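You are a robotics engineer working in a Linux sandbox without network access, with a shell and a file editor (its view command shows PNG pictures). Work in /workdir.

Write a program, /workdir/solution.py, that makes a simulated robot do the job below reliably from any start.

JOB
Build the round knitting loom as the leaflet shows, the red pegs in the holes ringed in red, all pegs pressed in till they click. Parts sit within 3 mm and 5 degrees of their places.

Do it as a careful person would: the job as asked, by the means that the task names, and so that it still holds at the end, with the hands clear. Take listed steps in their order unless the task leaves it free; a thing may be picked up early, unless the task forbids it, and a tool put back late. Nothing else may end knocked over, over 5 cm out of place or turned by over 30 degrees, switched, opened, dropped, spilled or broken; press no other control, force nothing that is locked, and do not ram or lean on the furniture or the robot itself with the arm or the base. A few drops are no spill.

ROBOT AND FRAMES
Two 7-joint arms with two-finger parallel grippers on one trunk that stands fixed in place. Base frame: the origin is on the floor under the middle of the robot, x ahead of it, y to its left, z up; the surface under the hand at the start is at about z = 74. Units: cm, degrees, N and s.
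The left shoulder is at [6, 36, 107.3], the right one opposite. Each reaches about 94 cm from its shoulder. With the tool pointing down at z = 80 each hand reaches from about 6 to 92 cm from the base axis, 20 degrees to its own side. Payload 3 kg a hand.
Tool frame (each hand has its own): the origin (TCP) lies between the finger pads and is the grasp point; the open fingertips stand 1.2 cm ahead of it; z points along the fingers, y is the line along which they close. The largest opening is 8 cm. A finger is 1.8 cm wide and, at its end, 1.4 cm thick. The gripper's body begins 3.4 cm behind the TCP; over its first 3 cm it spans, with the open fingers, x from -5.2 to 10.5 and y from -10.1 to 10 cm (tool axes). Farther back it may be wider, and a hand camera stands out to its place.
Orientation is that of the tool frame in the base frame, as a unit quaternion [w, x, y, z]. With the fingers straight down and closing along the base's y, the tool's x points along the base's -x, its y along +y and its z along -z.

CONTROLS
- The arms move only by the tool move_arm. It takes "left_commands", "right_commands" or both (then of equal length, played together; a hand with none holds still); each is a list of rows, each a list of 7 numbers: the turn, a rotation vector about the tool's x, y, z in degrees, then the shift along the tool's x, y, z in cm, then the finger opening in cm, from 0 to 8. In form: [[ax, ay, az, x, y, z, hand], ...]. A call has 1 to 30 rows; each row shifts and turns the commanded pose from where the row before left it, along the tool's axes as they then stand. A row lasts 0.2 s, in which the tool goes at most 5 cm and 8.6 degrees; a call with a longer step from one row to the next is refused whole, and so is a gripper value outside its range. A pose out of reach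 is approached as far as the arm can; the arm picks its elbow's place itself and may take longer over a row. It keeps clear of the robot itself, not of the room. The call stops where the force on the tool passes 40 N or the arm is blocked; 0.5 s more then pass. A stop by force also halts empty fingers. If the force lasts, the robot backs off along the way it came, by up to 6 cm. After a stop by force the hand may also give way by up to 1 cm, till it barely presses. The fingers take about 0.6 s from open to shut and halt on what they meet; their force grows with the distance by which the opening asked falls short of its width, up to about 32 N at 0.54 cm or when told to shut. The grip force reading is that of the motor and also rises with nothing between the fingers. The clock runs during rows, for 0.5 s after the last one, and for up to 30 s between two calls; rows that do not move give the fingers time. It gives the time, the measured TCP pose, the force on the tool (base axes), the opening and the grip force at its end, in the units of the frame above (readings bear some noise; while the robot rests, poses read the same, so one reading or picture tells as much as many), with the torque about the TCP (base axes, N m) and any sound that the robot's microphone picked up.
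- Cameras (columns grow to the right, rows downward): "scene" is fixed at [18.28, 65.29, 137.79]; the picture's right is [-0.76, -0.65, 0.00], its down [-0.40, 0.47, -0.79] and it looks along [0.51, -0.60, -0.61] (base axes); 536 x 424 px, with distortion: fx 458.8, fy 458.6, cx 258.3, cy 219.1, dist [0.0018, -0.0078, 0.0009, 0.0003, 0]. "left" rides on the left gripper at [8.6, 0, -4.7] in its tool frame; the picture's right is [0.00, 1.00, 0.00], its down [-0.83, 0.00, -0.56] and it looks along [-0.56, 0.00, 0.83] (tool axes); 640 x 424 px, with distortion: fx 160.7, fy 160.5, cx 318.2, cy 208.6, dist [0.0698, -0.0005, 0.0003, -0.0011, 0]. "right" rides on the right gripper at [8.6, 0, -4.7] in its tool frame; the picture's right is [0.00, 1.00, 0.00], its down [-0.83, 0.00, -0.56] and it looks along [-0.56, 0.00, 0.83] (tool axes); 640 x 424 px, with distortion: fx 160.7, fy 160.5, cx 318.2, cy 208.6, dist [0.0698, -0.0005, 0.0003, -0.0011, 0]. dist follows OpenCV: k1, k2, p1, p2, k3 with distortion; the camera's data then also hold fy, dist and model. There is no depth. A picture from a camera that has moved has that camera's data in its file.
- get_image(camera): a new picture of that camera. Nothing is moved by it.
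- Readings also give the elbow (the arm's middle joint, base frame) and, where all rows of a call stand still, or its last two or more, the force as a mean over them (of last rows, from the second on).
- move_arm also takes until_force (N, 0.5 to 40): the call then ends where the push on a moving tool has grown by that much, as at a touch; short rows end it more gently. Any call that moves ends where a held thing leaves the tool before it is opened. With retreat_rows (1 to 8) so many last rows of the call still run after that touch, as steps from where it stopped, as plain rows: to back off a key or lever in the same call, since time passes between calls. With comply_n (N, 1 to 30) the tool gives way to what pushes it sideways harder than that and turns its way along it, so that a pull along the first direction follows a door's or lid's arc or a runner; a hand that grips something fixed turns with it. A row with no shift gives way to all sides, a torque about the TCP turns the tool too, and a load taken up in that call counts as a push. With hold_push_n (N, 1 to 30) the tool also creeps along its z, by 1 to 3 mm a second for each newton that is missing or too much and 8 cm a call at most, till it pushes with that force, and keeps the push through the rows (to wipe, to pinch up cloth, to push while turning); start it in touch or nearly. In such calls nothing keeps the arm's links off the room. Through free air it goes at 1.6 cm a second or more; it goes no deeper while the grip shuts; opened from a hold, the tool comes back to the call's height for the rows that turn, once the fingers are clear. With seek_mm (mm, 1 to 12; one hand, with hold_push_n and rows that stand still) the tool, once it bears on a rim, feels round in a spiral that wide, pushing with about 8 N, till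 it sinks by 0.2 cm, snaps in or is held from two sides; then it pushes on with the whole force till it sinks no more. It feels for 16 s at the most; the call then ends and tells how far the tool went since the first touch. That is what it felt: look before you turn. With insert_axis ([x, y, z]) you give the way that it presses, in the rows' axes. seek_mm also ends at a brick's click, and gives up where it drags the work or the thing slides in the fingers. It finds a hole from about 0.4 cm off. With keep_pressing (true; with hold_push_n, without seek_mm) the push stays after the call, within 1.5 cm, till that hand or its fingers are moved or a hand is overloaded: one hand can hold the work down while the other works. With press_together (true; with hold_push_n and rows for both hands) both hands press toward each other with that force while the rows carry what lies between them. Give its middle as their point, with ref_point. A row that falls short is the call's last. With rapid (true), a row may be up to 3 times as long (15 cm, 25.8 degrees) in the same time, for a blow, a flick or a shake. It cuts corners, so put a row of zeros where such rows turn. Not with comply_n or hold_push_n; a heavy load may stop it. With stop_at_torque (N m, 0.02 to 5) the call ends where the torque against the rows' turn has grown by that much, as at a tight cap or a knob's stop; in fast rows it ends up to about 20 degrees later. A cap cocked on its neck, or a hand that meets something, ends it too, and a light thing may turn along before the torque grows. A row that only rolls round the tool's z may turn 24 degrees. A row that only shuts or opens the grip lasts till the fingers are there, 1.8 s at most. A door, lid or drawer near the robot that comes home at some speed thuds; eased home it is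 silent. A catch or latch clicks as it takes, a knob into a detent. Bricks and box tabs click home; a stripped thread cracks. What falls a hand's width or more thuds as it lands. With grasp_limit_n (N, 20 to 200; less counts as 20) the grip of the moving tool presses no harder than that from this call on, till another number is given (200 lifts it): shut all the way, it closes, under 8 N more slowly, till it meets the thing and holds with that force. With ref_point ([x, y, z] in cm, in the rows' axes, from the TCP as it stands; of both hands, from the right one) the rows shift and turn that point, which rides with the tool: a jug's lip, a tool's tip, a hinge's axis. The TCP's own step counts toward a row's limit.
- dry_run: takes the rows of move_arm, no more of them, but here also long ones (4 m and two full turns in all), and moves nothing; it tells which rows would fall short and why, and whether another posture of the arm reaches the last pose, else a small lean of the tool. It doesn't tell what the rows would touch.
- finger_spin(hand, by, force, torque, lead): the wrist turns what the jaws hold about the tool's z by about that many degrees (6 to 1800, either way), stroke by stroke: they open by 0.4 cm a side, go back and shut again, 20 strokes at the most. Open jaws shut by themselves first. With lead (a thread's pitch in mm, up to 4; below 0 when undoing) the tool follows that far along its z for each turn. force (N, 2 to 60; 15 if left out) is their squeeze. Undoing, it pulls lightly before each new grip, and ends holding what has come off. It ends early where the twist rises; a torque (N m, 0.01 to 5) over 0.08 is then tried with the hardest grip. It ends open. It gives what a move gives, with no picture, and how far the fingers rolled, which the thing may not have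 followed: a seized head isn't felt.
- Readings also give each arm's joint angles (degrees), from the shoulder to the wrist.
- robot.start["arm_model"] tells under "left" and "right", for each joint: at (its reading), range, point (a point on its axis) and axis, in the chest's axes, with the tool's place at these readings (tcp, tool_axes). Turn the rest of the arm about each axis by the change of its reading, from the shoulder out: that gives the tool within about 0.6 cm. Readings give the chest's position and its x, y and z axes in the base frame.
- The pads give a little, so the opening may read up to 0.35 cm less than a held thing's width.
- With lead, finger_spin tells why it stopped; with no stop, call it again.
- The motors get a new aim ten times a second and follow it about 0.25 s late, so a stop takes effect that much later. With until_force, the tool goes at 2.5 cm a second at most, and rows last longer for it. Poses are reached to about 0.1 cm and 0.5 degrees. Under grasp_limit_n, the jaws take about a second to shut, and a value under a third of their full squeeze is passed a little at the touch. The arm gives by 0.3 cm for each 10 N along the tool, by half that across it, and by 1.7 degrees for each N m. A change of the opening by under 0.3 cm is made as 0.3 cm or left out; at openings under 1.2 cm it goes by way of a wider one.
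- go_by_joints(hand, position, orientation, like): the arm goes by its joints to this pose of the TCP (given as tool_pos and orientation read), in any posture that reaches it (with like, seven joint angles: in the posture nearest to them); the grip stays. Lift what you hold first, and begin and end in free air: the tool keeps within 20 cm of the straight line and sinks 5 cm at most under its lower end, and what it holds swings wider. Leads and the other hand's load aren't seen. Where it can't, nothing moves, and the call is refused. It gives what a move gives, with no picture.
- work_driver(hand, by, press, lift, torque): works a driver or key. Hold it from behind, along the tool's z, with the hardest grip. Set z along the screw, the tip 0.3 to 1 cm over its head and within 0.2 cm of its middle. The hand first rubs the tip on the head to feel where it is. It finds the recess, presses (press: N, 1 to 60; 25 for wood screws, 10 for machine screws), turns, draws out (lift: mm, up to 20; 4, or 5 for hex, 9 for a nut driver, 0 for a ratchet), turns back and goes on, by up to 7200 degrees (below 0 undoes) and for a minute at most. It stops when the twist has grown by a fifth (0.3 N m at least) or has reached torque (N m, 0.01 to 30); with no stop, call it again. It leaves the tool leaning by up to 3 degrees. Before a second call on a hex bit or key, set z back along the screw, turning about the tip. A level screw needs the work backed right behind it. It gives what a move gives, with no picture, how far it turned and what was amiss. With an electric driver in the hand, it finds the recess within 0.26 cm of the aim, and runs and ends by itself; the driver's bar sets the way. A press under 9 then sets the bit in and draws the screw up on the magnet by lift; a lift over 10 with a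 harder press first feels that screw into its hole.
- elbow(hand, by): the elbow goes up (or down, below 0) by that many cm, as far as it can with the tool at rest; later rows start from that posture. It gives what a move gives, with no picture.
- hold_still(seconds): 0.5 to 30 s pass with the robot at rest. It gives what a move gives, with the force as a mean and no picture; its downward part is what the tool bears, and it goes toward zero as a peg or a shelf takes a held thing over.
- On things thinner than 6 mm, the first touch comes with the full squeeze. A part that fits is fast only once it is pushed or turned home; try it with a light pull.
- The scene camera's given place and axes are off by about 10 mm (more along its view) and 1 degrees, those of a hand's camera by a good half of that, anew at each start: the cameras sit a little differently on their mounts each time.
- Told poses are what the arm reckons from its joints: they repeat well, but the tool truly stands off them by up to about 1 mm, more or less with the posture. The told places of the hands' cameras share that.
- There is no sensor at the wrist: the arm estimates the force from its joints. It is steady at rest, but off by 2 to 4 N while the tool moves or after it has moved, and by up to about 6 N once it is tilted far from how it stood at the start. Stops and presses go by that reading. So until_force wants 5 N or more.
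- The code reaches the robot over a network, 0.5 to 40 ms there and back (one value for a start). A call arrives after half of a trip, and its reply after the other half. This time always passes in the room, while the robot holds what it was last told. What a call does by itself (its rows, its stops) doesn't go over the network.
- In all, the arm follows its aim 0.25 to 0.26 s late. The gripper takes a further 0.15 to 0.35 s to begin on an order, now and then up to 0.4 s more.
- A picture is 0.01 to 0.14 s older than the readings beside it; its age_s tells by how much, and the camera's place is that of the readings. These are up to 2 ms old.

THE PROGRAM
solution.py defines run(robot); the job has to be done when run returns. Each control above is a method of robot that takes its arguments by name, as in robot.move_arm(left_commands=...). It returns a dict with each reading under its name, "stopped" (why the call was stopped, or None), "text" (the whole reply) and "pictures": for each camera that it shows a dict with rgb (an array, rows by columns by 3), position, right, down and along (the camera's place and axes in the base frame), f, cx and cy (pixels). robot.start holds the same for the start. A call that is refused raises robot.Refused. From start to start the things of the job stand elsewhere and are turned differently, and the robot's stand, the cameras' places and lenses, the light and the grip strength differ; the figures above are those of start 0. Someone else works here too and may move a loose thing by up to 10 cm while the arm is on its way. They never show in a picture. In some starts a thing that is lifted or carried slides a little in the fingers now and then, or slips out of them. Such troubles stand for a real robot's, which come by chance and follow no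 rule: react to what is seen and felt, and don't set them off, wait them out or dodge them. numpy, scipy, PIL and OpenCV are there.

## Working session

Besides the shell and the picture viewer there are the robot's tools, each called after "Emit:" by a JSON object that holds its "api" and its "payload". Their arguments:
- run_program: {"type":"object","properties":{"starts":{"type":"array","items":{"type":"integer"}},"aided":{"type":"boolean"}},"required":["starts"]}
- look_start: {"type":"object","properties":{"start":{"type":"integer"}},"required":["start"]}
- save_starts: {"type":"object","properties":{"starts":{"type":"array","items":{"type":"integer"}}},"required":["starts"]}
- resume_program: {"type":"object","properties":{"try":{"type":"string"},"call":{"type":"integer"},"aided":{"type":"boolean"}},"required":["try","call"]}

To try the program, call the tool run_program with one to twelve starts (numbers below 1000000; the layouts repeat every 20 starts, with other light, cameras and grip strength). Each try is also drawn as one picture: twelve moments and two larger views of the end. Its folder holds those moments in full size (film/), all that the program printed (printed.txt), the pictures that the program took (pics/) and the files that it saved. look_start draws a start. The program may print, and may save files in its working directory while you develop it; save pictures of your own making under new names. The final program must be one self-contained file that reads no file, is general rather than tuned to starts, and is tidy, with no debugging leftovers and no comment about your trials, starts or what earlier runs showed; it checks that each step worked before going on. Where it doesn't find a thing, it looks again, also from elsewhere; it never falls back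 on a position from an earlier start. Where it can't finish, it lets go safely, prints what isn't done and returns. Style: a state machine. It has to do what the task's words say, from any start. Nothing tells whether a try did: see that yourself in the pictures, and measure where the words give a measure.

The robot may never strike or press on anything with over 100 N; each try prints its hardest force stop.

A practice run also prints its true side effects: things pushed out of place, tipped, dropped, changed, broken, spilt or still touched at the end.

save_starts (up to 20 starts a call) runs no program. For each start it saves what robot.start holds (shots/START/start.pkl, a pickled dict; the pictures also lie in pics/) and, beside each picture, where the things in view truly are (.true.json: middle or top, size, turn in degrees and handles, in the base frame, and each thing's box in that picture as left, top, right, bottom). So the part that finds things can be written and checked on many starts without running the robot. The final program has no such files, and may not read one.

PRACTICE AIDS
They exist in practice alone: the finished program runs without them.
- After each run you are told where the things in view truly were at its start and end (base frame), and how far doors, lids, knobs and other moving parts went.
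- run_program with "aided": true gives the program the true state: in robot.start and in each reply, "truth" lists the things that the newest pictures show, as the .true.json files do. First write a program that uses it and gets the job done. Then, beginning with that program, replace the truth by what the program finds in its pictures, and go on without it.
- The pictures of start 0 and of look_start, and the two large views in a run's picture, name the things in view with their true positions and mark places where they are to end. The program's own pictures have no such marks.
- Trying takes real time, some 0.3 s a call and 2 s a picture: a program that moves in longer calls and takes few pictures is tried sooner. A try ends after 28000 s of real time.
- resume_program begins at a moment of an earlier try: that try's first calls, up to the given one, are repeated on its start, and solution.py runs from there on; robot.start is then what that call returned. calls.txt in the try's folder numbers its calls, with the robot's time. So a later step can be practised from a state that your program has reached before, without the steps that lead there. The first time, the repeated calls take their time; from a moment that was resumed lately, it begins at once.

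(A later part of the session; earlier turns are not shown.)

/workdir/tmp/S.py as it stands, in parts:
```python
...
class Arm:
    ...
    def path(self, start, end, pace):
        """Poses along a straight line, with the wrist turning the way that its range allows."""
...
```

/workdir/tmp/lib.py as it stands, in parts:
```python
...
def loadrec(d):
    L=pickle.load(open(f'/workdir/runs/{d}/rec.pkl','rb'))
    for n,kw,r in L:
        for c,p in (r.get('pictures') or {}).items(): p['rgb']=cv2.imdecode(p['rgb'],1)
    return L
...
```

```bash
cd /workdir && cat src/b_geom.py src/c_view.py src/d1_marks.py src/d2_things.py src/d3_pegs.py
```

```text
# ---------------------------------------------------------------- geometry

def turn(vector):
    """Rotation matrix of a rotation vector in degrees."""
    return Rotation.from_rotvec(np.array(vector, float), degrees=True).as_matrix()


def turn_vector(matrix):
    return Rotation.from_matrix(matrix[:3, :3]).as_rotvec(degrees=True)


def frame(place=(0, 0, 0), axes=None):
    pose = np.eye(4)
    pose[:3, 3] = place
    if axes is not None:
        pose[:3, :3] = axes
    return pose


def level(x, y, z, yaw):
    return frame((x, y, z), turn((0, 0, yaw)))


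def shifted(pose, by):
    return frame(pose[:3, 3] + np.asarray(by, float), pose[:3, :3])


def nudged(pose, step):
    """The pose moved by (x, y, z, turn about x, y, z) in its own axes."""
    return pose @ frame(step[:3], turn(step[3:]))


def inverse(pose):
    return frame(-pose[:3, :3].T @ pose[:3, 3], pose[:3, :3].T)


def carry(pose, points):
    return np.asarray(points, float) @ pose[:3, :3].T + pose[:3, 3]


def polar(radius, angle, z=0.0):
    radius, angle, z = np.broadcast_arrays(radius, np.radians(angle), z)
    return np.stack([radius * np.cos(angle), radius * np.sin(angle), z], -1).astype(float)


def bearing(vector):
    return math.degrees(math.atan2(vector[1], vector[0]))


def wrap(angle, period=360.0):
    return (angle + period / 2) % period - period / 2


def norm(vector):
    return np.linalg.norm(vector, axis=-1)


def swing(start, end):
    """The shortest rotation vector that takes one unit vector to another."""
    axis = np.cross(start, end)
    return axis / max(norm(axis), 1e-9) * math.degrees(math.atan2(norm(axis), np.dot(start, end)))


def tool_axes(yaw, lean=0.0):
    """Fingers down, turned by yaw; a positive lean lifts the camera's side."""
    return turn((0, 0, yaw)) @ POINT_DOWN @ turn((0, lean, 0))


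def tilt_and_yaw(pose):
    tilt = swing(-UP, pose[:3, 2])
    return tilt, bearing(turn(-tilt) @ -pose[:3, 0])


def square_grid(half, cell):
    steps = cell * np.arange(-round(half / cell), round(half / cell) + 1)
    x, y = np.meshgrid(steps, steps)
    return np.dstack([x, y, np.zeros_like(x)])


def circle(radius, count, z=0.0):
    return polar(radius, np.arange(count) * 360 / count, z)


def rectangle(half_x, half_y, spacing=0.5):
    """Points along the outline of a rectangle."""
    corners = np.array([(-half_x, -half_y, 0), (half_x, -half_y, 0), (half_x, half_y, 0), (-half_x, half_y, 0)])
    return np.vstack([np.linspace(a, b, math.ceil(norm(b - a) / spacing), endpoint=False)
                      for a, b in zip(corners, np.roll(corners, -1, 0))])


def sheet(xs, ys, spacing, z=0.0):
    """Points all over a level rectangle that spans the two ranges."""
    x, y = np.meshgrid(*(np.linspace(a, b, math.ceil((b - a) / spacing) + 1) for a, b in (xs, ys)))
    return np.column_stack([x.ravel(), y.ravel(), np.full(x.size, z)])


def sector(radii, half_angle, spacing, z=0.0):
    """Points all over a part of a flat ring."""
    points = sheet(radii, np.radians((-half_angle, half_angle)) * radii[1], spacing)
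    return polar(points[:, 0], np.degrees(points[:, 1] / radii[1]), z)


# ---------------------------------------------------------------- pictures

class View:
    """A picture from a hand camera, with the tool pose at which it was taken.

    Its colours are kept as tones: ln(R/G), ln(G/B) and ln(G), less those of the table.
    """

    def __init__(self, picture, tool_place, gap, mount, table_tone=0.0):
        light = np.log(picture["rgb"][..., :3].astype(np.float32) + 4)
        red, green, blue = np.moveaxis(light, -1, 0)
        self.tone = np.dstack([red - green, green - blue, green]) - np.float32(table_tone)
        self.lens = np.array([picture["f"], picture.get("fy", picture["f"])], float)
        self.middle = np.array([picture["cx"], picture["cy"]], float)
        self.dist = np.array(picture.get("dist", np.zeros(5)), float)
        axes = Rotation.from_matrix(np.array([picture["right"], picture["down"], picture["along"]]).T).as_matrix()
        self.seat = frame(CAMERA_PLACE, turn((0, -CAMERA_TILT, 0)) @ turn((0, 0, 90)))
        self.tool = frame(tool_place, axes @ self.seat[:3, :3].T)
        self.remount(mount)
        self.clear = np.ones(self.tone.shape[:2], np.uint8)
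        for outline in hand_outlines(gap):
            cv2.fillPoly(self.clear, [self.project(carry(self.tool, outline)).astype(np.int32)], 0)
        self.clear = cv2.erode(self.clear, np.ones((5, 5) if np.any(mount) else (21, 21), np.uint8))

    def remount(self, mount):
        self.camera = nudged(self.tool @ self.seat, mount)
        self.eye = self.camera[:3, 3]

    def project(self, points):
        local = (np.asarray(points, float) - self.eye) @ self.camera[:3, :3]
        flat = local[..., :2] / np.maximum(local[..., 2:], 0.2 * norm(local)[..., None])
        x, y = flat[..., 0], flat[..., 1]
        k1, k2, p1, p2, k3 = self.dist
        r2 = x * x + y * y
        gain = 1 + r2 * (k1 + r2 * (k2 + r2 * k3))
        bent = np.stack([x * gain + 2 * p1 * x * y + p2 * (r2 + 2 * x * x),
                         y * gain + p1 * (r2 + 2 * y * y) + 2 * p2 * x * y], -1)
        ahead = local[..., 2:] > 0.2 * norm(local)[..., None]
        return np.where(ahead, self.lens * bent + self.middle, 5000.0 * np.sign(flat + 1e-9))

    def hide(self, points, radius=6):
        """Leaves out the part of the picture that a cloud of points covers."""
        for pixel in self.project(points).astype(int):
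            cv2.circle(self.clear, tuple(map(int, pixel)), radius, 0, -1)

    def sample(self, points, image=None):
        """The tones (or another image's values) at a table of points, and which of them the camera sees."""
        pixels = self.project(points).astype(np.float32)
        image = self.tone if image is None else image
        tone = cv2.remap(image, pixels, None, cv2.INTER_LINEAR, borderMode=cv2.BORDER_REPLICATE)
        return tone, cv2.remap(self.clear, pixels, None, cv2.INTER_NEAREST) > 0

    def patch(self, pose, half, cell):
        """The picture laid onto the xy plane of a pose: rows go with y, columns with x."""
        return self.sample(carry(pose, square_grid(half, cell)))


def hand_outlines(gap):
    """What the hand hides from its own camera, as outlines in the tool frame."""
    across = np.linspace(-10, 10, 21)
    yield [(3.0, y, -3.7) for y in across] + [(3.0, y, -7.0) for y in across[::-1]]
    for sign in (-1, 1):
        yield [(x, sign * (gap / 2 + y), z) for x, y, z in
               [(0.9, 0, 1.1), (0.9, 0.9, 1.1), (1.0, 1.8, -1.2), (1.1, 2.7, -3.8), (1.1, 0.6, -3.8),
                (-1.0, 0.6, -3.8), (-0.9, 0, -0.8), (-0.9, 0, 1.1)]]


# ---------------------------------------------------------------- finding and measuring

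def ramp(value, zero, one):
    return np.clip((value - zero) / (one - zero), 0, 1)


def redness(tone, cell=None):
    return ramp(tone[..., 0], 0.2, 0.4)


def walnut(tone, cell=None):
    return ramp(tone[..., 0], 0.02, 0.1) * ramp(tone[..., 2], -0.05, -0.3) * ramp(tone[..., 1], -0.3, -0.2)


def slate(tone, cell=None):
    return ramp(tone[..., 0], -0.1, -0.18) * ramp(tone[..., 1], -0.1, -0.22) * ramp(tone[..., 2], 0.45, 0.15)


def whiteness(tone, cell=None):
    return ramp(tone[..., 1], -0.12, -0.24) * ramp(tone[..., 2], -0.15, 0.15)


def hole_shade(tone):
    return -np.exp(tone[..., 0] + tone[..., 2])


def white_shade(tone):
    return np.exp(tone[..., 2] - tone[..., 1])


def red_shade(tone):
    return 0.5 + np.exp(tone[..., 2]) * np.maximum(np.expm1(tone[..., 0]), 0)


def stands_out(shade, width, cell):
    """How far a shade rises above its surroundings, in spots and stripes narrower than a width."""
    disc = cv2.getStructuringElement(cv2.MORPH_ELLIPSE, (2 * round(width / cell / 2) + 1,) * 2)
    return cv2.morphologyEx(shade, cv2.MORPH_TOPHAT, disc)


def disc_match(shade, radius, cell):
    """How much each place looks like the middle of a disc that stands out, from -1 to 1."""
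    disc = ramp(norm(square_grid(1.55 * radius, cell)), radius + 0.1, radius - 0.1).astype(np.float32)
    shade = cv2.copyMakeBorder(shade.astype(np.float32), *[len(disc) // 2] * 4, cv2.BORDER_REPLICATE)
    mean = cv2.blur(shade, disc.shape)
    spread = np.sqrt(np.maximum(cv2.blur(shade * shade, disc.shape) - mean * mean, 0))
    match = cv2.filter2D(shade, -1, (disc - disc.mean()) / (disc.std() * disc.size))
    inner = slice(len(disc) // 2, -(len(disc) // 2))
    return (match / np.hypot(spread, 0.04 * np.abs(mean) + 1e-3))[inner, inner]


def search(view, layers, centre, reach, yaws, cell):
    """The best match of a level pattern near a centre, as score, x, y and yaw.

    A layer of the pattern is a height, a measure of evidence, points and their total weight.
    """
    extent = max(norm(points[:, :2]).max() for _, _, points, _ in layers) + cell
    size = round(extent / cell)
    maps = {}
    for height, evidence, _, _ in layers:
        if (height, evidence) not in maps:
            tone, seen = view.patch(frame((*centre[:2], height)), (round(reach / cell) + size) * cell, cell)
            maps[height, evidence] = np.float32(evidence(tone, cell) * seen)
    best = (-np.inf, 0.0, 0.0, 0.0)
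    for yaw in yaws:
        kernels = {key: np.zeros((2 * size + 1,) * 2, np.float32) for key in maps}
        for height, evidence, points, weight in layers:
            cells = np.round(points @ turn((0, 0, -yaw)) / cell).astype(int) + size
            np.add.at(kernels[height, evidence], (cells[:, 1], cells[:, 0]), weight / len(points))
        total = sum(cv2.matchTemplate(maps[key], kernels[key], cv2.TM_CCORR) for key in maps)
        _, score, _, place = cv2.minMaxLoc(total)
        best = max(best, (score, *(centre[:2] + cell * (np.array(place) - len(total) // 2)), yaw))
    return best


Mark = collections.namedtuple("Mark", "place radius shade")


def spot(view, pose, mark, slack):
    """The pixel at which a round mark shows near its expected place, or None."""
    cell = mark.radius / 9
    at = pose @ frame(mark.place)
    tone, seen = view.patch(at, slack + 1.55 * mark.radius, cell)
    match = disc_match(mark.shade(tone), mark.radius, cell)
    away = norm(square_grid(slack + 1.55 * mark.radius, cell))
    seen = cv2.erode(np.uint8(seen), np.ones((19, 19), np.uint8)) > 0
    row, column = np.unravel_index(np.where(seen & (away <= slack), match, -1).argmax(), match.shape)
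    near = match[row - 1:row + 2, column - 1:column + 2]
    if near.shape != (3, 3) or not seen[row, column] or not 0.55 < near[1, 1] == near.max():
        return None
    fine = [(a - c) / (2 * (a - 2 * b + c) - 1e-9) for a, b, c in (near[1], near[:, 1])]
    return view.project(carry(at, (*(cell * (np.array([column, row]) + fine - len(match) // 2)), 0.0)))


def spot_all(view, pose, marks, slack):
    """The places and the pixels of those marks that show, and how vague they are beside a small hole."""
    found = [(mark, spot(view, pose, mark, slack)) for mark in marks]
    found = [(*mark.place, *pixel, max(mark.radius / 0.43, 1.0)) for mark, pixel in found if pixel is not None]
    return np.hsplit(np.reshape(found, (-1, 6)), [3, 5])


def fit(view, start, marks, leeway, slacks):
    """Moves a pose until its marks meet the picture; gives the pose and how many marks agree.

    leeway tells how far the pose is expected to be off along and about each of its axes.
    """
    leeway, step, agreeing = np.array(leeway, float), np.zeros(6), 0
    for slack in slacks:
        places, pixels, vagueness = spot_all(view, nudged(start, step * leeway), marks, slack)
        if len(places) < 2:
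            return start, 0

        def misses(step):
            return (view.project(carry(nudged(start, step * leeway), places)) - pixels) / vagueness

        for loss, scale in (("soft_l1", 3.0), ("cauchy", 2.0)):
            step = least_squares(lambda step: np.r_[misses(step).ravel() / 0.3, step], step,
                                 loss=loss, f_scale=scale).x
        agreeing = int(np.sum(norm(misses(step)) < 1.2))
    return nudged(start, step * leeway), agreeing


RING_MARKS = [Mark(place, 0.43, hole_shade) for place in polar(HOLE_CIRCLE, HOLE_ANGLES, -0.07)]


def table_tone(view):
    """The table's colour: the commonest of the yellowish ones in front of the robot."""
    tone, seen = view.patch(frame((68, view.eye[1], TABLE_Z)), 40, 0.5)
    band = np.abs(square_grid(40, 0.5)[..., 0]) < 12
    tones = tone[seen & band]
    return np.median(tones[tones[:, 1] > np.percentile(tones[:, 1], 85) - 0.12], axis=0)


def find_ring(view, near, reach):
    """Roughly where the bare base ring is, by its dark wood, or None."""
    layers = [(RING_Z, walnut, np.vstack([circle(r, 60) for r in (6.6, 7.4, 9.5, 10.2)]), 1.0),
              (RING_Z, walnut, np.vstack([circle(4.4, 40), circle(12.6, 80)]), -1.0)]
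    score, x, y, _ = search(view, layers, near, reach, [0.0], 0.25)
    print('   ring', round(score, 2), x, y)  #D
    return np.array([x, y, RING_Z]) if score > 0.25 else None


def hole_evidence(tone, cell):
    return cv2.dilate(disc_match(hole_shade(tone), 0.42, cell), np.ones((3, 3), np.uint8))


def sight_ring(view, near, yaw):
    """The ring's holes in a picture from a camera whose mount is not known yet."""
    centre = find_ring(view, near, 4.0)
    if centre is None:
        return None
    matches = []
    for rise in np.arange(-2.0, 2.1, 0.5):
        lifted = centre + (view.eye - centre) * rise / (view.eye[2] - RING_Z)
        layers = [(lifted[2], hole_evidence, polar(HOLE_CIRCLE, HOLE_ANGLES), 1.0)]
        matches.append((*search(view, layers, lifted, 1.3, yaw + np.arange(-11.25, 11.25, 1.5), 0.1), lifted[2]))
    _, x, y, yaw, z = max(matches)
    pose, agreeing = fit(view, level(x, y, z, yaw), RING_MARKS, (1, 1, 1, 1.5, 1.5, 3), (0.6, 0.4))
    print('   sight', np.round(max(matches), 2), agreeing)  #D
    return pose if agreeing >= 8 else None


def calibrate(views, poses):
    """How a camera sits on its mount and where the ring is, or None if the views disagree."""
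    sightings = [spot_all(view, pose, RING_MARKS, 0.3) for view, pose in zip(views, poses)]
    start = level(*poses[0][:2, 3], RING_Z, bearing(poses[0][:, 0]))

    def ring_of(guess):
        return nudged(start, (guess[6], guess[7], 0, 0, 0, guess[8]))

    def misses(guess):
        for view in views:
            view.remount(guess[:6])
        return np.vstack([view.project(carry(ring_of(guess), places)) - pixels
                          for view, (places, pixels, _) in zip(views, sightings)])

    guess = least_squares(lambda guess: np.r_[misses(guess).ravel() / 0.3, guess[:6] / 0.7], np.zeros(9),
                          loss="soft_l1", f_scale=2.0).x
    print('   calib', np.round(guess[:6], 2), np.round(np.percentile(norm(misses(guess)), [50, 80, 100]), 2))  #D
    return (guess[:6], ring_of(guess)) if np.percentile(norm(misses(guess)), 80) < 0.8 else None


def grain_strength(view, ring):
    """How strongly the wood of the bare ring is streaked along the pose's x axis."""
    tone, seen = view.patch(ring, RING_RADII[1], 0.1)
    grid = square_grid(RING_RADII[1], 0.1)
    plain = np.float32(seen & (np.abs(np.abs(norm(grid) - HOLE_CIRCLE) - 1.35) < 0.65))
    shade = (tone[..., 2] + tone[..., 0] / 2) * plain
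    fine, coarse = (cv2.GaussianBlur(shade, (0, 0), sigma) / (cv2.GaussianBlur(plain, (0, 0), sigma) + 1e-6)
                    for sigma in (0.8, 5.0))
    streaks = np.clip(fine - coarse, -0.1, 0.1) * plain
    return (sum(np.sum(streaks * np.roll(streaks, step, 1)) for step in range(5, 14))
            / sum(np.sum(streaks ** 2 * np.roll(plain, step, 1)) + 1e-6 for step in range(5, 14)))


def along_grain(views, ring):
    """The ring's pose with x along its grain: the rims belong on its x and y axes."""
    poses = [ring @ level(0, 0, 0, 22.5 * k) for k in range(8)]
    print('   grain', np.round([np.mean([grain_strength(view, pose) for view in views]) for pose in poses], 2))  #D
    return max(poses, key=lambda pose: sum(grain_strength(view, pose) for view in views))


def find_table_edge(view, before):
    """The x of the table's front edge: the farthest line before the kit along which the colour steps."""
    xs, ys = np.arange(before - 28, before, 0.25), view.eye[1] + np.arange(-45, 45, 1.0)
    tone, seen = view.sample(np.dstack([*np.meshgrid(xs, ys), np.full((len(ys), len(xs)), TABLE_Z)]))
    tone = cv2.blur(tone, (3, 3)) * (2.0, 2.0, 1.0)
    step = np.percentile(norm(tone[:, 6:] - tone[:, :-6]) * seen[:, 6:] * seen[:, :-6], 35, axis=0)
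    last = np.flatnonzero(step >= min(0.2, 0.7 * step.max()))[-1]
    first = max(last - 7, 0)
    print('   edge', np.round(step.max(), 2), np.round(step[first:last + 1].max(), 2), np.round(step[last + 3:].max(initial=0), 2))  #D
    return xs[3 + first + step[first:last + 1].argmax()]


def find_slab(view, half, height, near, reach):
    """The pose of a slate-coloured rectangle, or None."""
    layers = [(height, slate, rectangle(half[0] - 0.8, half[1] - 0.8), 1.0),
              (height, slate, rectangle(half[0] + 0.8, half[1] + 0.8), -0.5),
              (height, slate, rectangle(half[0] + 3.0, half[1] + 3.0), -0.5)]
    score, x, y, yaw = search(view, layers, near, reach, np.arange(-44, 45, 2.0), 0.4)
    print('   slab', round(score, 2))  #D
    return level(x, y, height, yaw) if score > 0.3 else None


def find_leaflet(view):
    """The middle of the leaflet's lower edge, with x pointing behind it, or None."""
    def line(x, first, last):
        return np.linspace((x, first, 0), (x, last, 0), 60)

    width = LEAFLET_HALF_WIDTH
    ends = np.vstack([line(1.0, width + 1, width + 3), line(1.0, -width - 3, -width - 1)])
    layers = [(TABLE_Z, whiteness, np.vstack([line(x, 0.5 - width, width - 0.5) for x in (0.8, 1.6)]), 1.0),
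              (TABLE_Z, whiteness, np.vstack([line(x, -width, width) for x in (-0.8, -1.6)]), -0.8),
              (TABLE_Z, whiteness, ends, -0.2)]
    score, x, y, yaw = search(view, layers, np.array([96.0, 5.0]), 20, np.arange(-24, 25, 1.5), 0.4)
    print('   leaflet', round(score, 2))  #D
    return level(x, y, TABLE_Z, yaw) if score > 0.3 else None


RIM_MARKS = [Mark(polar(HOLE_CIRCLE, angle, -0.05) - (HOLE_CIRCLE, 0, 0), radius, hole_shade) for angle, radius in
             [(-33.75, 0.41), (-22.5, 0.33), (-11.25, 0.41), (11.25, 0.41), (22.5, 0.33), (33.75, 0.41)]]


def find_rims(view, near, reach):
    """The poses of the rims that show near a place, each told by its red ring and its row of holes."""
    cell, plane = 0.1, frame((*near[:2], MAT_Z + 1.2))
    tone, seen = view.patch(plane, reach + 11, cell)
    holes = np.pad(hole_evidence(tone, cell) * seen, 1)
    red = seen & (stands_out(cv2.blur(tone[..., 0], (3, 3)), 3.4, cell) > 0.16) & (tone[..., 0] > 0.1)
    red = cv2.morphologyEx(np.uint8(red), cv2.MORPH_CLOSE, np.ones((7, 7)))
    _, _, boxes, middles = cv2.connectedComponentsWithStats(red)
    grid = np.array(list(itertools.product(np.arange(0, 360, 1.5), np.arange(-28, 29, 7.0), (-20.0, 0.0, 20.0))))
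    axes = Rotation.from_euler("ZXY", grid, degrees=True).as_matrix()
    offsets = np.einsum("nij,kj->nki", axes, [mark.place - RIM_MARKS[0].place for mark in RIM_MARKS[1:]])
    rims = []
    for (_, _, width, depth, area), middle in zip(boxes[1:], middles[1:]):
        middle = carry(plane, (*(cell * (middle - len(red) // 2)), 0.0))
        if not (100 < area < 600 and max(width, depth) < 34 and norm(middle - near) < reach + 5):
            continue
        guesses = []
        for height in np.arange(TABLE_Z + 1.6, MAT_Z + 4.0, 0.6):
            origin = middle + (view.eye - middle) * (height - middle[2]) / (view.eye[2] - middle[2])
            rays = origin + offsets - view.eye
            flat = view.eye[:2] + rays[..., :2] * (middle[2] - view.eye[2]) / rays[..., 2:]
            cells = np.clip(np.round((flat - near[:2]) / cell).astype(int) + len(holes) // 2, 0, len(holes) - 1)
            score = holes[cells[..., 1], cells[..., 0]].mean(1) - 0.003 * norm(grid[:, 1:])
            lowest = height + np.minimum(offsets[..., 2].min(1), 0)
            score[np.abs(lowest - TABLE_Z - 2.6) > 1.1] = -1
            guesses.append((score.max(), frame(origin, axes[score.argmax()]) @ frame(-RIM_MARKS[0].place)))
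        score, guess = max(guesses, key=lambda entry: entry[0])
        rim, agreeing = fit(view, guess, RIM_MARKS, (0.5, 0.5, 0.5, 5, 5, 3), (0.45, 0.3))
        print('   rim', area, np.round(middle[:2], 1), round(score, 2), agreeing)  #D
        wood, _ = view.sample(carry(rim, polar([[7.3], [9.7]], np.arange(-20, 41, 5)) - (HOLE_CIRCLE, 0, 0)))
        if score > 0.4 and agreeing >= 5 and np.median(wood[..., 0]) < 0.03:
            rims.append(rim)
    return rims


def peg_edges():
    """Points on the edges that a peg shows to an eye along +x, and the directions across these edges.

    A peg's frame has its origin on top of the head, and its z points from the tip to the head.
    """
    rows = [(0.0, 0.53, angle, -0.2, 1.0) for angle in (140, 165, 195, 220)]
    rows += [(0.0, 0.53, angle, 0.2, -1.0) for angle in (-40, -15, 15, 40)]
    rows += [(0.42, 0.8, angle, 0.2, -1.0) for angle in (-35, -12, 12, 35)]
    rows += [(PEG_LENGTH, 0.27, angle, 1.0, -1.0) for angle in (-50, -30, -10, 10, 30, 50)]
    sides = [(0.15, 0.63, 100, 0.7), (0.28, 0.72, 100, 0.7), (0.42, 0.8, 85, 0.0), (0.58, 0.73, 75, -0.4),
             (3.8, 0.65, 87, 0.0), (4.0, 0.65, 87, 0.0), (4.1, 0.65, 50, -1.0), (4.1, 0.65, 62, -1.0)]
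    sides += [(depth, 0.4, 88, 0.0) for depth in (5.0, 5.4, 5.8, 6.2)]
    rows += [(depth, radius, sign * angle, 1.0, rise) for depth, radius, angle, rise in sides for sign in (-1, 1)]
    depth, radius, angle, outward, rise = np.array(rows).T
    return polar(radius, angle, -depth), polar(outward, angle, rise)


def edge_contrast(view, pivot, steps, width):
    """How well the picture shows a peg's edges, from 0 to 1, for each step away from a pose of its grip point."""
    facing = turn((0, 0, bearing(carry(inverse(pivot), view.eye))))
    points, directions = (array @ facing.T for array in peg_edges())
    points = points + PEG_GRIP_DEPTH * UP
    across = view.project(carry(pivot, points + 0.05 * directions)) - view.project(carry(pivot, points))
    across *= width / (norm(across)[:, None] + 1e-9)
    pixels = view.project(carry(pivot, points @ turn(-steps[:, 3:]) + steps[:, None, :3]))

    def change(way):
        first, second = (cv2.remap(view.tone, np.float32(pixels + sign * way), None, cv2.INTER_LINEAR)
                         for sign in (-1, 1))
        return norm((first - second) * (2.5, 2.5, 1.0))

    edge = change(across)
    return np.mean(edge / (0.3 + edge + change(across[:, ::-1] * (1, -1))), axis=1)


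def fit_peg(views, start, leeway, usual):
    """Moves a peg's pose until its edges meet the pictures; gives the pose and their contrast.

    leeway and usual tell how far it can be off, and how far it mostly is, along and about its axes.
    """
    pivot, best = start @ frame(-PEG_GRIP_DEPTH * UP), np.zeros(6)
    scatter = np.random.default_rng(0).uniform(-1, 1, (6, 4000, 6))
    for level_, draws in enumerate(scatter):
        steps = best + draws * np.abs(draws) ** 0.5 * leeway * 0.55 ** level_
        contrast = np.mean([edge_contrast(view, pivot, steps, max(2.0 - 0.3 * level_, 1.2)) for view in views], axis=0)
        winner = np.argmax(contrast - 0.012 * np.log1p((steps / usual) ** 2).sum(1))
        best = steps[winner]
    return nudged(pivot, best) @ frame(PEG_GRIP_DEPTH * UP), contrast[winner]


def peg_pixels(view, colour):
    """Where a picture has the colour of a peg, thin lines left out."""
    red_green, green_blue, light = np.moveaxis(cv2.blur(view.tone, (3, 3)), -1, 0)
    white = (green_blue < -0.24) & (np.abs(red_green - 0.6 * green_blue - 0.025) < 0.08) & (light > -0.05)
    return cv2.morphologyEx(np.float32(red_green > 0.4 if colour == "red" else white), cv2.MORPH_OPEN, np.ones((3, 3)))


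def carve(views, colour, near, reach):
    """The clouds of points that have a peg's colour in all the pictures that show them, the largest first."""
    cell = 0.25
    space = np.array([square_grid(reach, cell) + (*near[:2], z) for z in np.arange(TABLE_Z + 0.3, SEATED_PEG_TOP, cell)])
    sightings, doubts = 0, 0
    for view in views:
        coloured, seen = view.sample(np.vstack(space), peg_pixels(view, colour))
        sightings, doubts = sightings + seen, doubts + (seen & (coloured < 0.5))
    solid = ((sightings >= 2) & (doubts == 0)).reshape(space.shape[:3])
    labels, count = ndimage.label(ndimage.binary_dilation(solid, iterations=2))
    clouds = [space[solid & (labels == label + 1)] for label in range(count)]
    return sorted((cloud for cloud in clouds if 100 < len(cloud) < 2500), key=len, reverse=True)


def peg_in_cloud(views, cloud):
    """The pose, with x upward, of the peg that a cloud of points outlines, and the contrast of its edges."""
    middle = cloud.mean(0)
    axis = np.linalg.svd(cloud - middle, full_matrices=False)[2][0]
    fits = []
    for head in (axis, -axis):
        start = frame(middle + 2.7 * head, turn(swing(UP, head)))
        fits.append(fit_peg(views, start, (0.8, 0.8, 1.2, 16, 16, 0), (1, 1, 1, 10, 10, 1)))
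    peg, contrast = max(fits, key=lambda entry: entry[1])
    print('   cloud', len(cloud), np.round(middle, 1), np.round(axis, 2), [round(float(c), 2) for _, c in fits], np.round(carry(peg, -3.25 * UP), 2), np.round(peg[:3, 2], 2))  #D
    return peg @ level(0, 0, 0, bearing(peg[2, :2])), contrast
```

```bash
cd /workdir && ls runs | tail -14; cat tmp/seq.sh tmp/tr.sh tmp/lib.py tmp/ed.py dev/rec.py dev/hook.py
```

```text
015_start86
015_start87
016_start100
016_start101
016_start102
016_start103
016_start104
016_start105
016_start106
016_start107
016_start108
016_start109
016_start110
016_start111
#!/bin/bash
# state sequence of runs
for d in /workdir/runs/$1; do echo -n "$(basename $d): "; grep -E '^ *[0-9]+ [A-Z_]+$|HOOK|LOST|REFUSED|Traceback|sought|tight route' $d/trace.txt | awk '{print ($2=="rim"?"rim-"$3:$2) "@" $1}' | grep -v CHOOSE | tr '\n' ' ' | sed -E 's/(PICK_PEG@[0-9]+ SEAT_PEG@[0-9]+ )+/P* /g; s/(PICK_RIM@[0-9]+ SEAT_RIM@[0-9]+ )+/R* /g; s/^SURVEY@0 CALIBRATE@[0-9]+ (SLIDE_LOOM@[0-9]+ )+CALIBRATE@[0-9]+ FIND_RIMS@[0-9]+ /.. /; s/R\* (SLIDE_LOOM@[0-9]+ )+FIND_PEGS@[0-9]+ /R* .. /; s/INSPECT@[0-9]+ FINISH@[0-9]+/end/'; tail -1 $d/trace.txt; done
#!/bin/bash
# usage: tr.sh run from to [pattern to drop]
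awk -v a=${2:-0} -v b=${3:-9999} '$1>=a && $1<=b' /workdir/runs/$1/trace.txt | grep -vE "${4:-CHOOSE| rim [0-9]+ }" | sed 's/  */ /g; s/(left hand): //; s/(right hand): //; s/the force on the tool changed by as much as was as/force/' | cut -c1-150
import sys, pickle, glob, json, numpy as np, cv2, importlib.util, os
np.set_printoptions(precision=2,suppress=True,linewidth=200)
src=''.join(open(f).read() for f in sorted(glob.glob('/workdir/src/*.py')))
open('/workdir/tmp/S.py','w').write(src)
sys.path.insert(0,'/workdir/tmp')
import S
from S import *
def save(n,im): cv2.imwrite('/workdir/tmp/'+n+'.png',np.ascontiguousarray(im[:,:,::-1] if im.ndim==3 else im))
def grid(ims,nc):
    h=max(i.shape[0] for i in ims); w=max(i.shape[1] for i in ims)
    ims=[np.pad(i if i.ndim==3 else np.dstack([i]*3),((0,h-i.shape[0]),(0,w-i.shape[1]),(0,0))) for i in ims]
    while len(ims)%nc: ims.append(ims[0]*0)
    return np.vstack([np.hstack(ims[k:k+nc]) for k in range(0,len(ims),nc)])
def loadrec(d):
    L=pickle.load(open(f'/workdir/runs/{d}/rec.pkl','rb'))
    for n,kw,r in L:
        for c,p in (r.get('pictures') or {}).items(): p['rgb']=cv2.imdecode(p['rgb'],1)
    return L
def views(d):
    L=loadrec(d); out=[]; last=L[0][2]; tt={h:table_tone(View(last['pictures'][h],last[h+'_tool_pos'],8.0,np.zeros(6))) for h in ('left','right')}
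    for i,(n,kw,r) in enumerate(L):
        if n=='get_image':
            h=kw['camera']
            if h=='scene': continue
            v=mkview(r['pictures'][h],last[h+'_tool_pos'],last[h+'_finger_gap'],np.zeros(6),tt[h]); v.side=h; v.truth=r.get('truth'); v.call=i; v.pic=r['pictures'][h]
            out.append(v)
        elif 't' in r: last=r
    return out
def startview(s,h):
    d=pickle.load(open(f'/workdir/shots/{s}/start.pkl','rb'))
    v=mkview(d['pictures'][h],d[h+'_tool_pos'],8.0,np.zeros(6),table_tone(View(d['pictures'][h],d[h+'_tool_pos'],8.0,np.zeros(6)))); v.side=h; v.pic=d['pictures'][h]
    th={}
    for c in ('scene','left','right'):
        for t in json.load(open(f'/workdir/shots/{s}/pics/000_{c}.true.json'))['things']: th[(t['name'],tuple(t['centre']))]=t
    v.truth=list(th.values())
    return v
def named(v,n): return [t for t in v.truth if t['name']==n]
def true_rim(t):
    a=t['yaw']+90; return level(*(np.array(t['centre'])-polar(7.54,a,-0.8)),a)
def zoom(im,f): return cv2.resize(im,None,fx=f,fy=f,interpolation=cv2.INTER_CUBIC)
def dots(im,uv,f=1,col=(0,255,0),r=1,o=(0,0)):
    for u in np.reshape(uv,(-1,2)):
        if np.all(np.abs(u)<5000): cv2.circle(im,(int(round((u[0]-o[0]+.5)*f-.5)),int(round((u[1]-o[1]+.5)*f-.5))),r,col,-1 if r<3 else 1)
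    return im

def mkview(p,pos,gap,mount,tt):
    v=View(p,pos,gap,mount,tt); v.rgb=np.ascontiguousarray(p['rgb'][...,:3]); v.args=(p,pos,gap); v.tt=tt; return v
def withmount(v,m):
    w=mkview(*v.args,m,v.tt)
    for k in ('side','truth','call','pic'): setattr(w,k,getattr(v,k,None))
    return w
def rect(v,pose,half,cell):
    return cv2.remap(v.rgb,v.project(carry(pose,square_grid(half,cell))).astype(np.float32),None,cv2.INTER_LINEAR)
def g8(a): return np.uint8(np.clip(a,0,1)*255)
def calviews(run):
    f=f'/workdir/runs/{run}/mounts.pkl'
    V=views(run)
    if not os.path.exists(f):
        M={}
        for h,idx in (('left',(2,3,4)),('right',(7,8,9))):
            c=find_ring(V[idx[0]],np.array([65,5,0.]),25); yaw=0; P=[]
            for i in idx: P.append(sight_ring(V[i],c,yaw)); yaw=bearing(P[0][:,0])
            M[h]=calibrate([V[i] for i in idx],P)
        pickle.dump(M,open(f,'wb'))
    M=pickle.load(open(f,'rb'))
    return [withmount(v,M[v.side][0]) for v in V],M
def ruled(im,c,half,cell,step=5):
    im=im.copy()
    for k in range(-200,200,step):
        p=int(round((k-c[0]+half)/cell)); q=int(round((k-c[1]+half)/cell))
        cv2.line(im,(p,0),(p,6),(0,255,0)); cv2.line(im,(0,q),(6,q),(0,255,0))
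        if k%10==0: cv2.putText(im,str(k),(p-8,18),0,0.35,(0,255,0)); cv2.putText(im,str(k),(8,q+4),0,0.35,(0,255,0))
    return im
def rviews(run):
    """views of a program run, with the mount and state that the program had"""
    L=loadrec(run); out={}; last=L[0][2]
    for i,(n,kw,r) in enumerate(L):
        if n=='get_image' and 'state' in r:
            h=kw['camera']; st=r['state']
            v=mkview(r['pictures'][h],last[h+'_tool_pos'],last[h+'_finger_gap'],st['mount'],st['tone']); v.side=h; v.truth=r.get('truth') or []; v.call=i; v.st=st; v.gap=last[h+'_finger_gap']
            v.bench=Bench(); vars(v.bench).update(st['bench']); v.bench.strays=[Stray(*x) for x in v.bench.strays]; out[i]=v
        elif 't' in r: last=r
    return out
def label(im,t): im=np.ascontiguousarray(im).copy(); cv2.putText(im,str(t),(3,14),0,0.5,(0,255,0)); return im
def events(run):
    """jumps of things in the truth between calls"""
    L=loadrec(run); prev=None
    for i,(n,kw,r) in enumerate(L):
        T=r.get('truth')
        if not T: continue
        cur=[(t['name'],np.array(t['centre']),t['yaw'],t['tilt']) for t in T]
        if prev is not None:
            hands=[np.array(last[h+'_tool_pos']) for h in ('left','right')]+[np.array(r[h+'_tool_pos']) for h in ('left','right') if 't' in r]
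            for nme,c,y,tl in cur:
                d=min([(norm(c-q[1]),k) for k,q in enumerate(prev) if q[0]==nme] or [(99,0)])
                if d[0]>0.8 and min(norm(c-h) for h in hands)>4.5: print(run,i,nme,c,y,tl,'nearest before',prev[d[1]][1:])
        prev=cur
        if 't' in r: last=r
def nudges(run,limit=4):
    L=pickle.load(open(f'/workdir/runs/{run}/rec.pkl','rb')); known=[]; n0=0; last=L[0][2]
    for i,(n,kw,r) in enumerate(L):
        prev=last
        if 't' in r: last=r
        T=r.get('truth')
        if not T: continue
        cur=[(t['name'],np.array(t['centre']),t['yaw'],t['tilt']) for t in T]
        hands=[np.array(q[h+'_tool_pos']) for h in ('left','right') for q in (prev,last) if q[h+'_grasp_force']>5]
        for nme,c,y,tl in cur:
            same=[(norm(c-q[1]),k) for k,q in enumerate(known) if q[0]==nme]
            if i and same and min(same)[0]>0.8 and all(norm(c-h)>19 for h in hands) and n0<limit and (nme!='loom peg' or tl>5 or c[2]<78.0 and i>3):
                n0+=1; print(run,i,nme,c,y,tl,'was',known[min(same)[1]][1:])
        known=cur+[q for q in known if all(norm(q[1]-c[1])>0.5 for c in cur) and all(norm(q[1]-h)>7 for h in hands)]
def track(run,name,a,b):
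    L=pickle.load(open(f'/workdir/runs/{run}/rec.pkl','rb'))
    for i,(n,kw,r) in enumerate(L):
        if a<=i<=b: print(i,n[:4],[(t['centre'],t['yaw'],t['tilt']) for t in r.get('truth') or [] if t['name']==name][:4],[r.get(h+'_tool_pos') for h in ('left','right') if h+'_commands' in kw],[r.get(h+'_ft_force') for h in ('left','right') if h+'_commands' in kw])
def sub(f,a,b):
    f='/workdir/src/'+f; s=open(f).read(); assert s.count(a)==1,(f,s.count(a),a); open(f,'w').write(s.replace(a,b))
def between(f,a,b,new):
    f='/workdir/src/'+f; s=open(f).read(); i=s.index(a); j=s.index(b,i) if b else len(s); open(f,'w').write(s[:i]+new+s[j:])


# ---- development recorder (not part of the final program)
import pickle, zlib, traceback
class Rec:
    def __init__(s, robot):
        s._r = robot; s.Refused = robot.Refused; s.start = robot.start; s.log = [('start', {}, robot.start)]
    def __getattr__(s, name):
        f = getattr(s._r, name)
        def call(**kw):
            r = f(**kw)
            s.log.append((name, kw, r))
            return r
        return call
_run = run
def run(robot):
    rec = Rec(robot)
    import builtins, io
    buf = io.StringIO(); old = builtins.print
    def myprint(*a, **k): old('%4d' % (len(rec.log) - 1), *a, file=buf)
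    globals()['print'] = myprint
    try:
        _run(rec)
    except Exception:
        old(traceback.format_exc()[-900:]); myprint(traceback.format_exc())
    finally:
        open('trace.txt', 'w').write(buf.getvalue()); old(buf.getvalue().splitlines()[-1])
        out = []
        for n, kw, r in rec.log:
            r = dict(r)
            if r.get('pictures'):
                r['pictures'] = {c: dict(p, rgb=cv2.imencode('.png', np.ascontiguousarray(p['rgb']))[1]) for c, p in r['pictures'].items()}
            out.append((n, kw, r))
        pickle.dump(out, open('rec.pkl', 'wb'))
_Job = Job
class Job(_Job):
    def __init__(s, robot):
        super().__init__(robot); global JOB; JOB = s
_look = Arm.look
def _logged_look(arm):
    v = _look(arm)
    b = JOB.bench
    import copy
    arm.robot.log[-1][2]['state'] = dict(mount=arm.mount.copy(), tone=arm.table_tone, bench=copy.deepcopy(dict(vars(b), strays=[tuple(x) for x in b.strays])), in_hand=arm.in_hand, load=arm.part is not None)
    return v
Arm.look = _logged_look


# ---- practice hook: lets go of the carried part on the way, to exercise the recovery states
import random
_send = Arm.send
HOOK = dict(count=collections.Counter(), rng=None)
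def _dropping_send(arm, rows, **options):
    if HOOK['rng'] is None:
        HOOK['rng'] = rng = random.Random(int(arm.robot.start['pictures']['scene']['rgb'].astype(int).sum()))
        HOOK['at'] = {'rim': rng.sample(range(4), 1) if DROP_RIMS else [], 'peg': rng.sample(range(16), DROP_PEGS)}
    import inspect as _i
    callers = [f.function for f in _i.stack(0)[1:4]]
    if arm.part and callers[:2] == ['move', 'travel'] and callers[2] in ('seat_peg', 'seat_rim') and len(rows) > 4:
        kind = 'rim' if arm.part is RIM else 'peg'
        n = len(JOB.bench.rims) if kind == 'rim' else len(JOB.bench.pegs)
        if n in HOOK['at'][kind]:
            HOOK['at'][kind].remove(n)
            k = HOOK['rng'].randint(1, len(rows) - 1)
            lead = [[*map(float, row), 0.0] for row in rows[:k]]
            lead[-1][-1] = arm.gap + 1.2
            for first in range(0, len(lead), 30):
                arm.robot.move_arm(**{f"{arm.side}_commands": lead[first:first + 30]})
            arm.read(arm.robot.move_arm(**{f"{arm.side}_commands": [[0.0] * 7]}))
            arm.stopped, arm.aim = True, arm.pose
            print('   HOOK dropped', kind, k, '/', len(rows), np.round(arm.pose[:3, 3], 1))
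            return False
    return _send(arm, rows, **options)
Arm.send = _dropping_send
```

```bash
cd /workdir && for r in runs/016_start103 runs/016_start107 runs/016_start109; do echo == $r; grep -E "rim at|held rim|rim height|rim sought|LAY_RIM|plan rim|rim seated" $r/trace.txt | cut -c1-150; done
```

```text
== runs/016_start103
  30    plan rim 0.1
  32    rim at 6 [66.74 33.33 76.74] [-0.03 -0.    1.  ] -6 grip 0.0 [-0.   0.  -0.1] [ 0. -0.  0.]
  36    held rim 6 [0.02, 0.08, -0.02, 0.55, -0.75, -0.17]
  39    held rim 6 [0.0, -0.02, 0.0, -0.27, -0.14, -0.04]
  41    held rim 6 [0.0, -0.01, 0.02, 0.03, -0.64, -0.01]
  42    rim height 0.08 [0.  4.  5.5] [-0.05  0.01]
  46    rim seated 6 [ 0.01 -0.   -0.06] 0.06
  46    plan rim 0.3
  48    rim at 6 [73.65 32.55 76.76] [-0.01 -0.01  1.  ] -6 grip 0.0 [-0.   0.  -0.1] [ 0. -0.  0.]
  52    held rim 6 [0.01, 0.0, 0.02, -0.81, -1.3, -0.17]
  55    held rim 5 [-0.02, -0.04, -0.05, -0.1, -0.76, 0.55]
  57    held rim 6 [-0.01, -0.0, 0.01, 0.02, -0.21, -0.1]
  58    rim height 0.03 [ 1.7 -0.3  2.9] [ 0.04 -0.02]
  61    rim seated 6 [-0.01  0.   -0.06] 0.08
  61    plan rim 0.2
  64    rim at 6 [80.61 31.83 76.74] [-0.02  0.    1.  ] -6 grip 0.0 [-0.   0.  -0.1] [ 0. -0.  0.]
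  68    held rim 6 [0.01, 0.06, 0.01, -0.47, -1.33, 0.79]
  71    held rim 6 [0.05, 0.2, -0.17, 0.08, -0.44, 2.04]
  73    held rim 6 [-0.0, 0.0, 0.0, 0.03, -0.11, -0.04]
  74    rim height 0.87 [ 1.8  0.3 -2.3] [ 0.07 -0.03]
  75    rim sought 0.03 [ 0.7 -0.9  0.3] [ 0.01 -0.1 ]
  78    rim seated 6 [ 0.01  0.02 -0.06] 0.11
  78    plan rim 8.2
  80    rim at 6 [88.75 33.72 76.78] [0. 0. 1.] 0 grip 7.6000000000000005 [-1.5 -4.7  0.6] [ 20. -13.   0.]
  84 LAY_RIM
  90    plan rim 5.4
  92    rim at 6 [88.25 33.07 77.18] [0.01 0.03 1.  ] -2 grip 4.8 [-1.  -4.   0.1] [14. -8.  0.]
  98    held rim 2 [-0.17, 0.07, 0.41, 9.5, -0.5, -1.21]
 100    held rim 2 [-0.82, 0.15, -0.36, -3.95, 1.29, 10.76]
 101    rim height 1.55 [ 1.6 -1.  -2.2] [0.07 0.01]
 102    rim sought 0.7 [ 3.1  0.  -0.7] [-0.24 -0.66]
 105    held rim 4 [-0.13, -0.09, 0.11, 3.7, -0.51, 2.05]
 107    held rim 4 [-0.01, -0.01, -0.35, -3.72, 1.26, -0.16]
 108    rim height 1.33 [ 1.4 -0.7 -1.5] [-0.05 -0.03]
 109    rim sought 0.2 [ 2.   0.1 -0.8] [-0.31 -0.46]
 112    rim seated 6 [ 0.   -0.03  0.  ] 0.04
== runs/016_start107
  30    plan rim 0.5
  32    rim at 6 [69.82 34.4  76.81] [-0.01 -0.01  1.  ] -4 grip 0.0 [-0.   0.  -0.1] [ 0. -0.  0.]
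  36    held rim 6 [0.02, 0.03, -0.04, -0.53, -0.96, -0.33]
  39    held rim 6 [-0.0, 0.0, 0.01, -0.12, -0.28, 0.14]
  41    held rim 6 [-0.0, -0.0, -0.0, -0.02, -0.06, -0.04]
  42    rim height 0.07 [-2.8  2.5  7.1] [0.03 0.06]
  46    rim seated 6 [0.   0.03 0.01] 0.04
  46    plan rim 0.8
  48    rim at 6 [76.8  33.97 76.86] [ 0.01 -0.02  1.  ] -4 grip 0.0 [-0.   0.  -0.1] [ 0. -0.  0.]
  52    held rim 6 [0.0, -0.09, 0.01, -1.2, -2.36, -0.21]
  55    held rim 6 [-0.02, -0.04, -0.06, -0.17, 0.81, 0.0]
  57    held rim 6 [-0.0, -0.02, -0.01, -0.07, -0.13, 0.02]
  58    rim height -0.01 [-4.1  1.8  7. ] [ 0.  -0.1]
  62    rim seated 6 [ 0.   -0.02 -0.04] 0.07
  62    plan rim 1.5
  64    rim at 6 [62.84 34.83 76.82] [-0. -0.  1.] -4 grip 1.2000000000000002 [-0.   0.   0.3] [ 0. -0.  0.]
  68    held rim 5 [0.02, 0.03, -0.04, 0.13, -1.38, 0.05]
  71    held rim 6 [0.07, -0.1, 0.07, -0.75, 0.33, 0.31]
  73    held rim 6 [-0.01, -0.01, 0.01, 0.01, -0.32, -0.09]
  74    rim height 0.12 [-6.2  3.   9.9] [ 0.08 -0.03]
  78    rim seated 6 [ 0.03 -0.02  0.05] 0.11
  78    plan rim 7.7
  80    rim at 6 [91.54 37.98 76.18] [0.11 0.01 0.99] 127 grip 7.5 [-0.   0.   0.4] [-32.   7.   0.]
  84 LAY_RIM
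  87    held rim 6 [-0.06, -0.06, -0.03, 0.01, -1.47, 3.07]
  90    plan rim 0.6
  92    rim at 6 [64.85 32.86 76.75] [-0.03 -0.01  1.  ] -4 grip 0.0 [-0.   0.  -0.1] [ 0. -0.  0.]
  96    held rim 6 [0.02, 0.04, 0.09, 0.16, -1.74, -0.37]
  99    held rim 6 [0.1, -0.26, 0.13, -1.12, 2.57, 0.5]
 101    held rim 6 [-0.02, 0.12, -0.06, 0.53, -0.86, -0.41]
 102    rim height 0.08 [-2.3  3.4  8.7] [-0.01  0.05]
 106    rim seated 6 [ 0.01 -0.    0.  ] 0.02
== runs/016_start109
  30    plan rim 0.1
  32    rim at 6 [63.77 33.18 76.7 ] [-0.03  0.01  1.  ] -3 grip 0.0 [-0.   0.  -0.1] [ 0. -0.  0.]
  36    held rim 6 [0.03, -0.04, 0.07, -0.49, -1.35, 0.52]
  39    held rim 5 [0.03, 0.14, 0.1, 0.85, 0.76, -0.11]
  41    held rim 6 [-0.01, 0.0, -0.01, 0.03, 0.39, -0.12]
  42    rim height 0.01 [-3.3  1.1  5.1] [0.01 0.01]
  46    rim seated 6 [ 0.    0.   -0.02] 0.04
  46    plan rim 0.2
  48    rim at 6 [73.37 40.   76.61] [-0.05 -0.03  1.  ] -4 grip 0.0 [-0.   0.  -0.1] [ 0. -0.  0.]
  52    held rim 5 [0.02, -0.18, 0.17, -1.35, -0.28, -0.39]
  55    held rim 6 [0.06, 0.01, -0.02, -0.34, 0.66, 0.5]
  57    held rim 6 [0.0, -0.02, 0.01, -0.12, 0.23, -0.11]
  58    rim height 0.88 [-0.2  0.   0. ] [0.05 0.  ]
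  59    rim sought -0.11 [ 0.3 -0.5  2.6] [-0.   -0.07]
  62    rim seated 6 [ 0.   -0.02 -0.05] 0.06
  62    plan rim 0.4
  64    rim at 6 [80.46 39.43 76.74] [-0.01  0.    1.  ] -4 grip 0.0 [-0.   0.  -0.1] [ 0. -0.  0.]
  68    held rim 6 [0.04, 0.03, -0.0, -0.49, -0.59, -0.02]
  71    held rim 6 [-0.0, 0.01, -0.02, 0.06, -0.32, 0.26]
  73    held rim 6 [0.0, 0.0, 0.0, 0.02, 0.14, -0.02]
  74    rim height 0.02 [-3.6  0.   4.7] [0.02 0.03]
  78    rim seated 6 [-0.01  0.01 -0.12] 0.12
  78    plan rim 8.6
  80    rim at 5 [89.13 42.32 76.86] [-0.02  0.    1.  ] 174 grip 8.4 [-1.5 -4.7  0.2] [-33.  22.   0.]
  84 LAY_RIM
  87    held rim 2 [-0.15, -0.09, 0.05, 0.05, -0.08, 1.06]
  90    plan rim 0.5
  92    rim at 6 [67.93 38.19 76.62] [-0.06 -0.03  1.  ] -3 grip 0.0 [-0.   0.  -0.1] [ 0. -0.  0.]
  96    held rim 6 [0.03, -0.01, 0.09, -0.68, -0.86, 0.23]
  99    held rim 6 [0.04, -0.05, 0.02, -0.59, 1.83, -0.22]
 101    held rim 6 [0.01, -0.01, -0.0, -0.02, 0.25, -0.02]
 102    rim height 0.08 [-6.6  2.8 10.4] [-0.03 -0.02]
 106    rim seated 6 [-0.01 -0.01 -0.03] 0.05
```

```bash
cd /workdir && tmp/tr.sh 016_start103 78 100; python - <<'E'
import sys; sys.path.insert(0,'tmp')
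from lib import *
L=loadrec('016_start103')
for i in range(80,93):
    n,kw,r=L[i]
    print(i,n,r.get('left_tool_pos'),r.get('left_finger_gap'),r.get('left_ft_force'),str(r.get('stopped'))[:50],[(t['centre'],t['yaw'],t['tilt']) for t in r.get('truth') or [] if 'rim' in t['name'] and t['centre'][1]>22])
E
```

```text
 78 follow 20 / 22 [65.3 4.93 75.63] -11.8
 78 rim seated 6 [ 0.01 0.02 -0.06] 0.11
 78 PICK_RIM
 78 plan rim 8.2
 80 rim at 6 [88.75 33.72 76.78] [0. 0. 1.] 0 grip 7.6000000000000005 [-1.5 -4.7 0.6] [ 20. -13. 0.]
 83 gripped 3.82 [ 0.1 -0.4 -0.7] [-0.07 0.09 -0.04]
 84 stopped left row 4 the held thing left the tool; the commanded p [87.16 29.13 80.21] [ 1.7 -0.8 -1.8] 0.0
 84 LAY_RIM
 84 LOST
 86 FIND_RIMS
 90 PICK_RIM
 90 plan rim 5.4
 92 rim at 6 [88.25 33.07 77.18] [0.01 0.03 1. ] -2 grip 4.8 [-1. -4. 0.1] [14. -8. 0.]
 95 gripped 3.82 [ 1.4 -1.9 -2.4] [ 0.03 -0.03 -0.07]
 96 SEAT_RIM
 98 follow 16 / 18 [65.24 4.88 75.69] -11.8
 100 follow 3 / 3 [65.35 4.88 75.64] -11.0
80 get_image None None None None [([87.8, 33.7, 76.0], -90.0, 0)]
81 move_arm [87.23, 28.99, 79.87] 5.26 [0.4, -1.0, -0.9] None [([87.8, 33.7, 76.0], -90.0, 0)]
82 move_arm [87.18, 29.01, 77.33] 5.26 [0.4, -0.5, -1.9] None [([87.8, 33.7, 76.0], -90.0, 0)]
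83 move_arm [87.21, 29.07, 77.31] 3.82 [0.1, -0.4, -0.7] None [([87.8, 33.8, 76.0], -90.0, 0)]
84 move_arm [87.16, 29.13, 80.21] 0.0 [1.7, -0.8, -1.8] stopped in row 4 (left hand): the held thing left  [([87.4, 33.6, 76.0], -91.0, 0)]
85 move_arm [87.17, 29.13, 80.23] 5.33 [1.7, -1.0, -1.9] None [([87.4, 33.6, 76.0], -91.0, 0)]
86 move_arm [87.17, 29.08, 83.26] 5.33 [1.7, -2.0, -1.2] None [([87.4, 33.6, 76.0], -91.0, 0)]
87 move_arm [73.72, 32.43, 87.56] 5.33 [1.8, -1.0, -0.9] None [([87.4, 33.6, 76.0], -91.0, 0)]
88 get_image None None None None [([87.4, 33.6, 76.0], -91.0, 0)]
89 move_arm [85.51, 30.85, 90.46] 5.33 [2.8, -1.4, -1.5] None [([87.4, 33.6, 76.0], -91.0, 0)]
90 get_image None None None None [([87.4, 33.6, 76.0], -91.0, 0)]
91 move_arm [87.31, 29.6, 83.37] 5.33 [1.5, -1.0, -1.9] None [([87.4, 33.6, 76.0], -91.0, 0)]
92 get_image None None None None [([87.4, 33.6, 76.0], -91.0, 0)]
```

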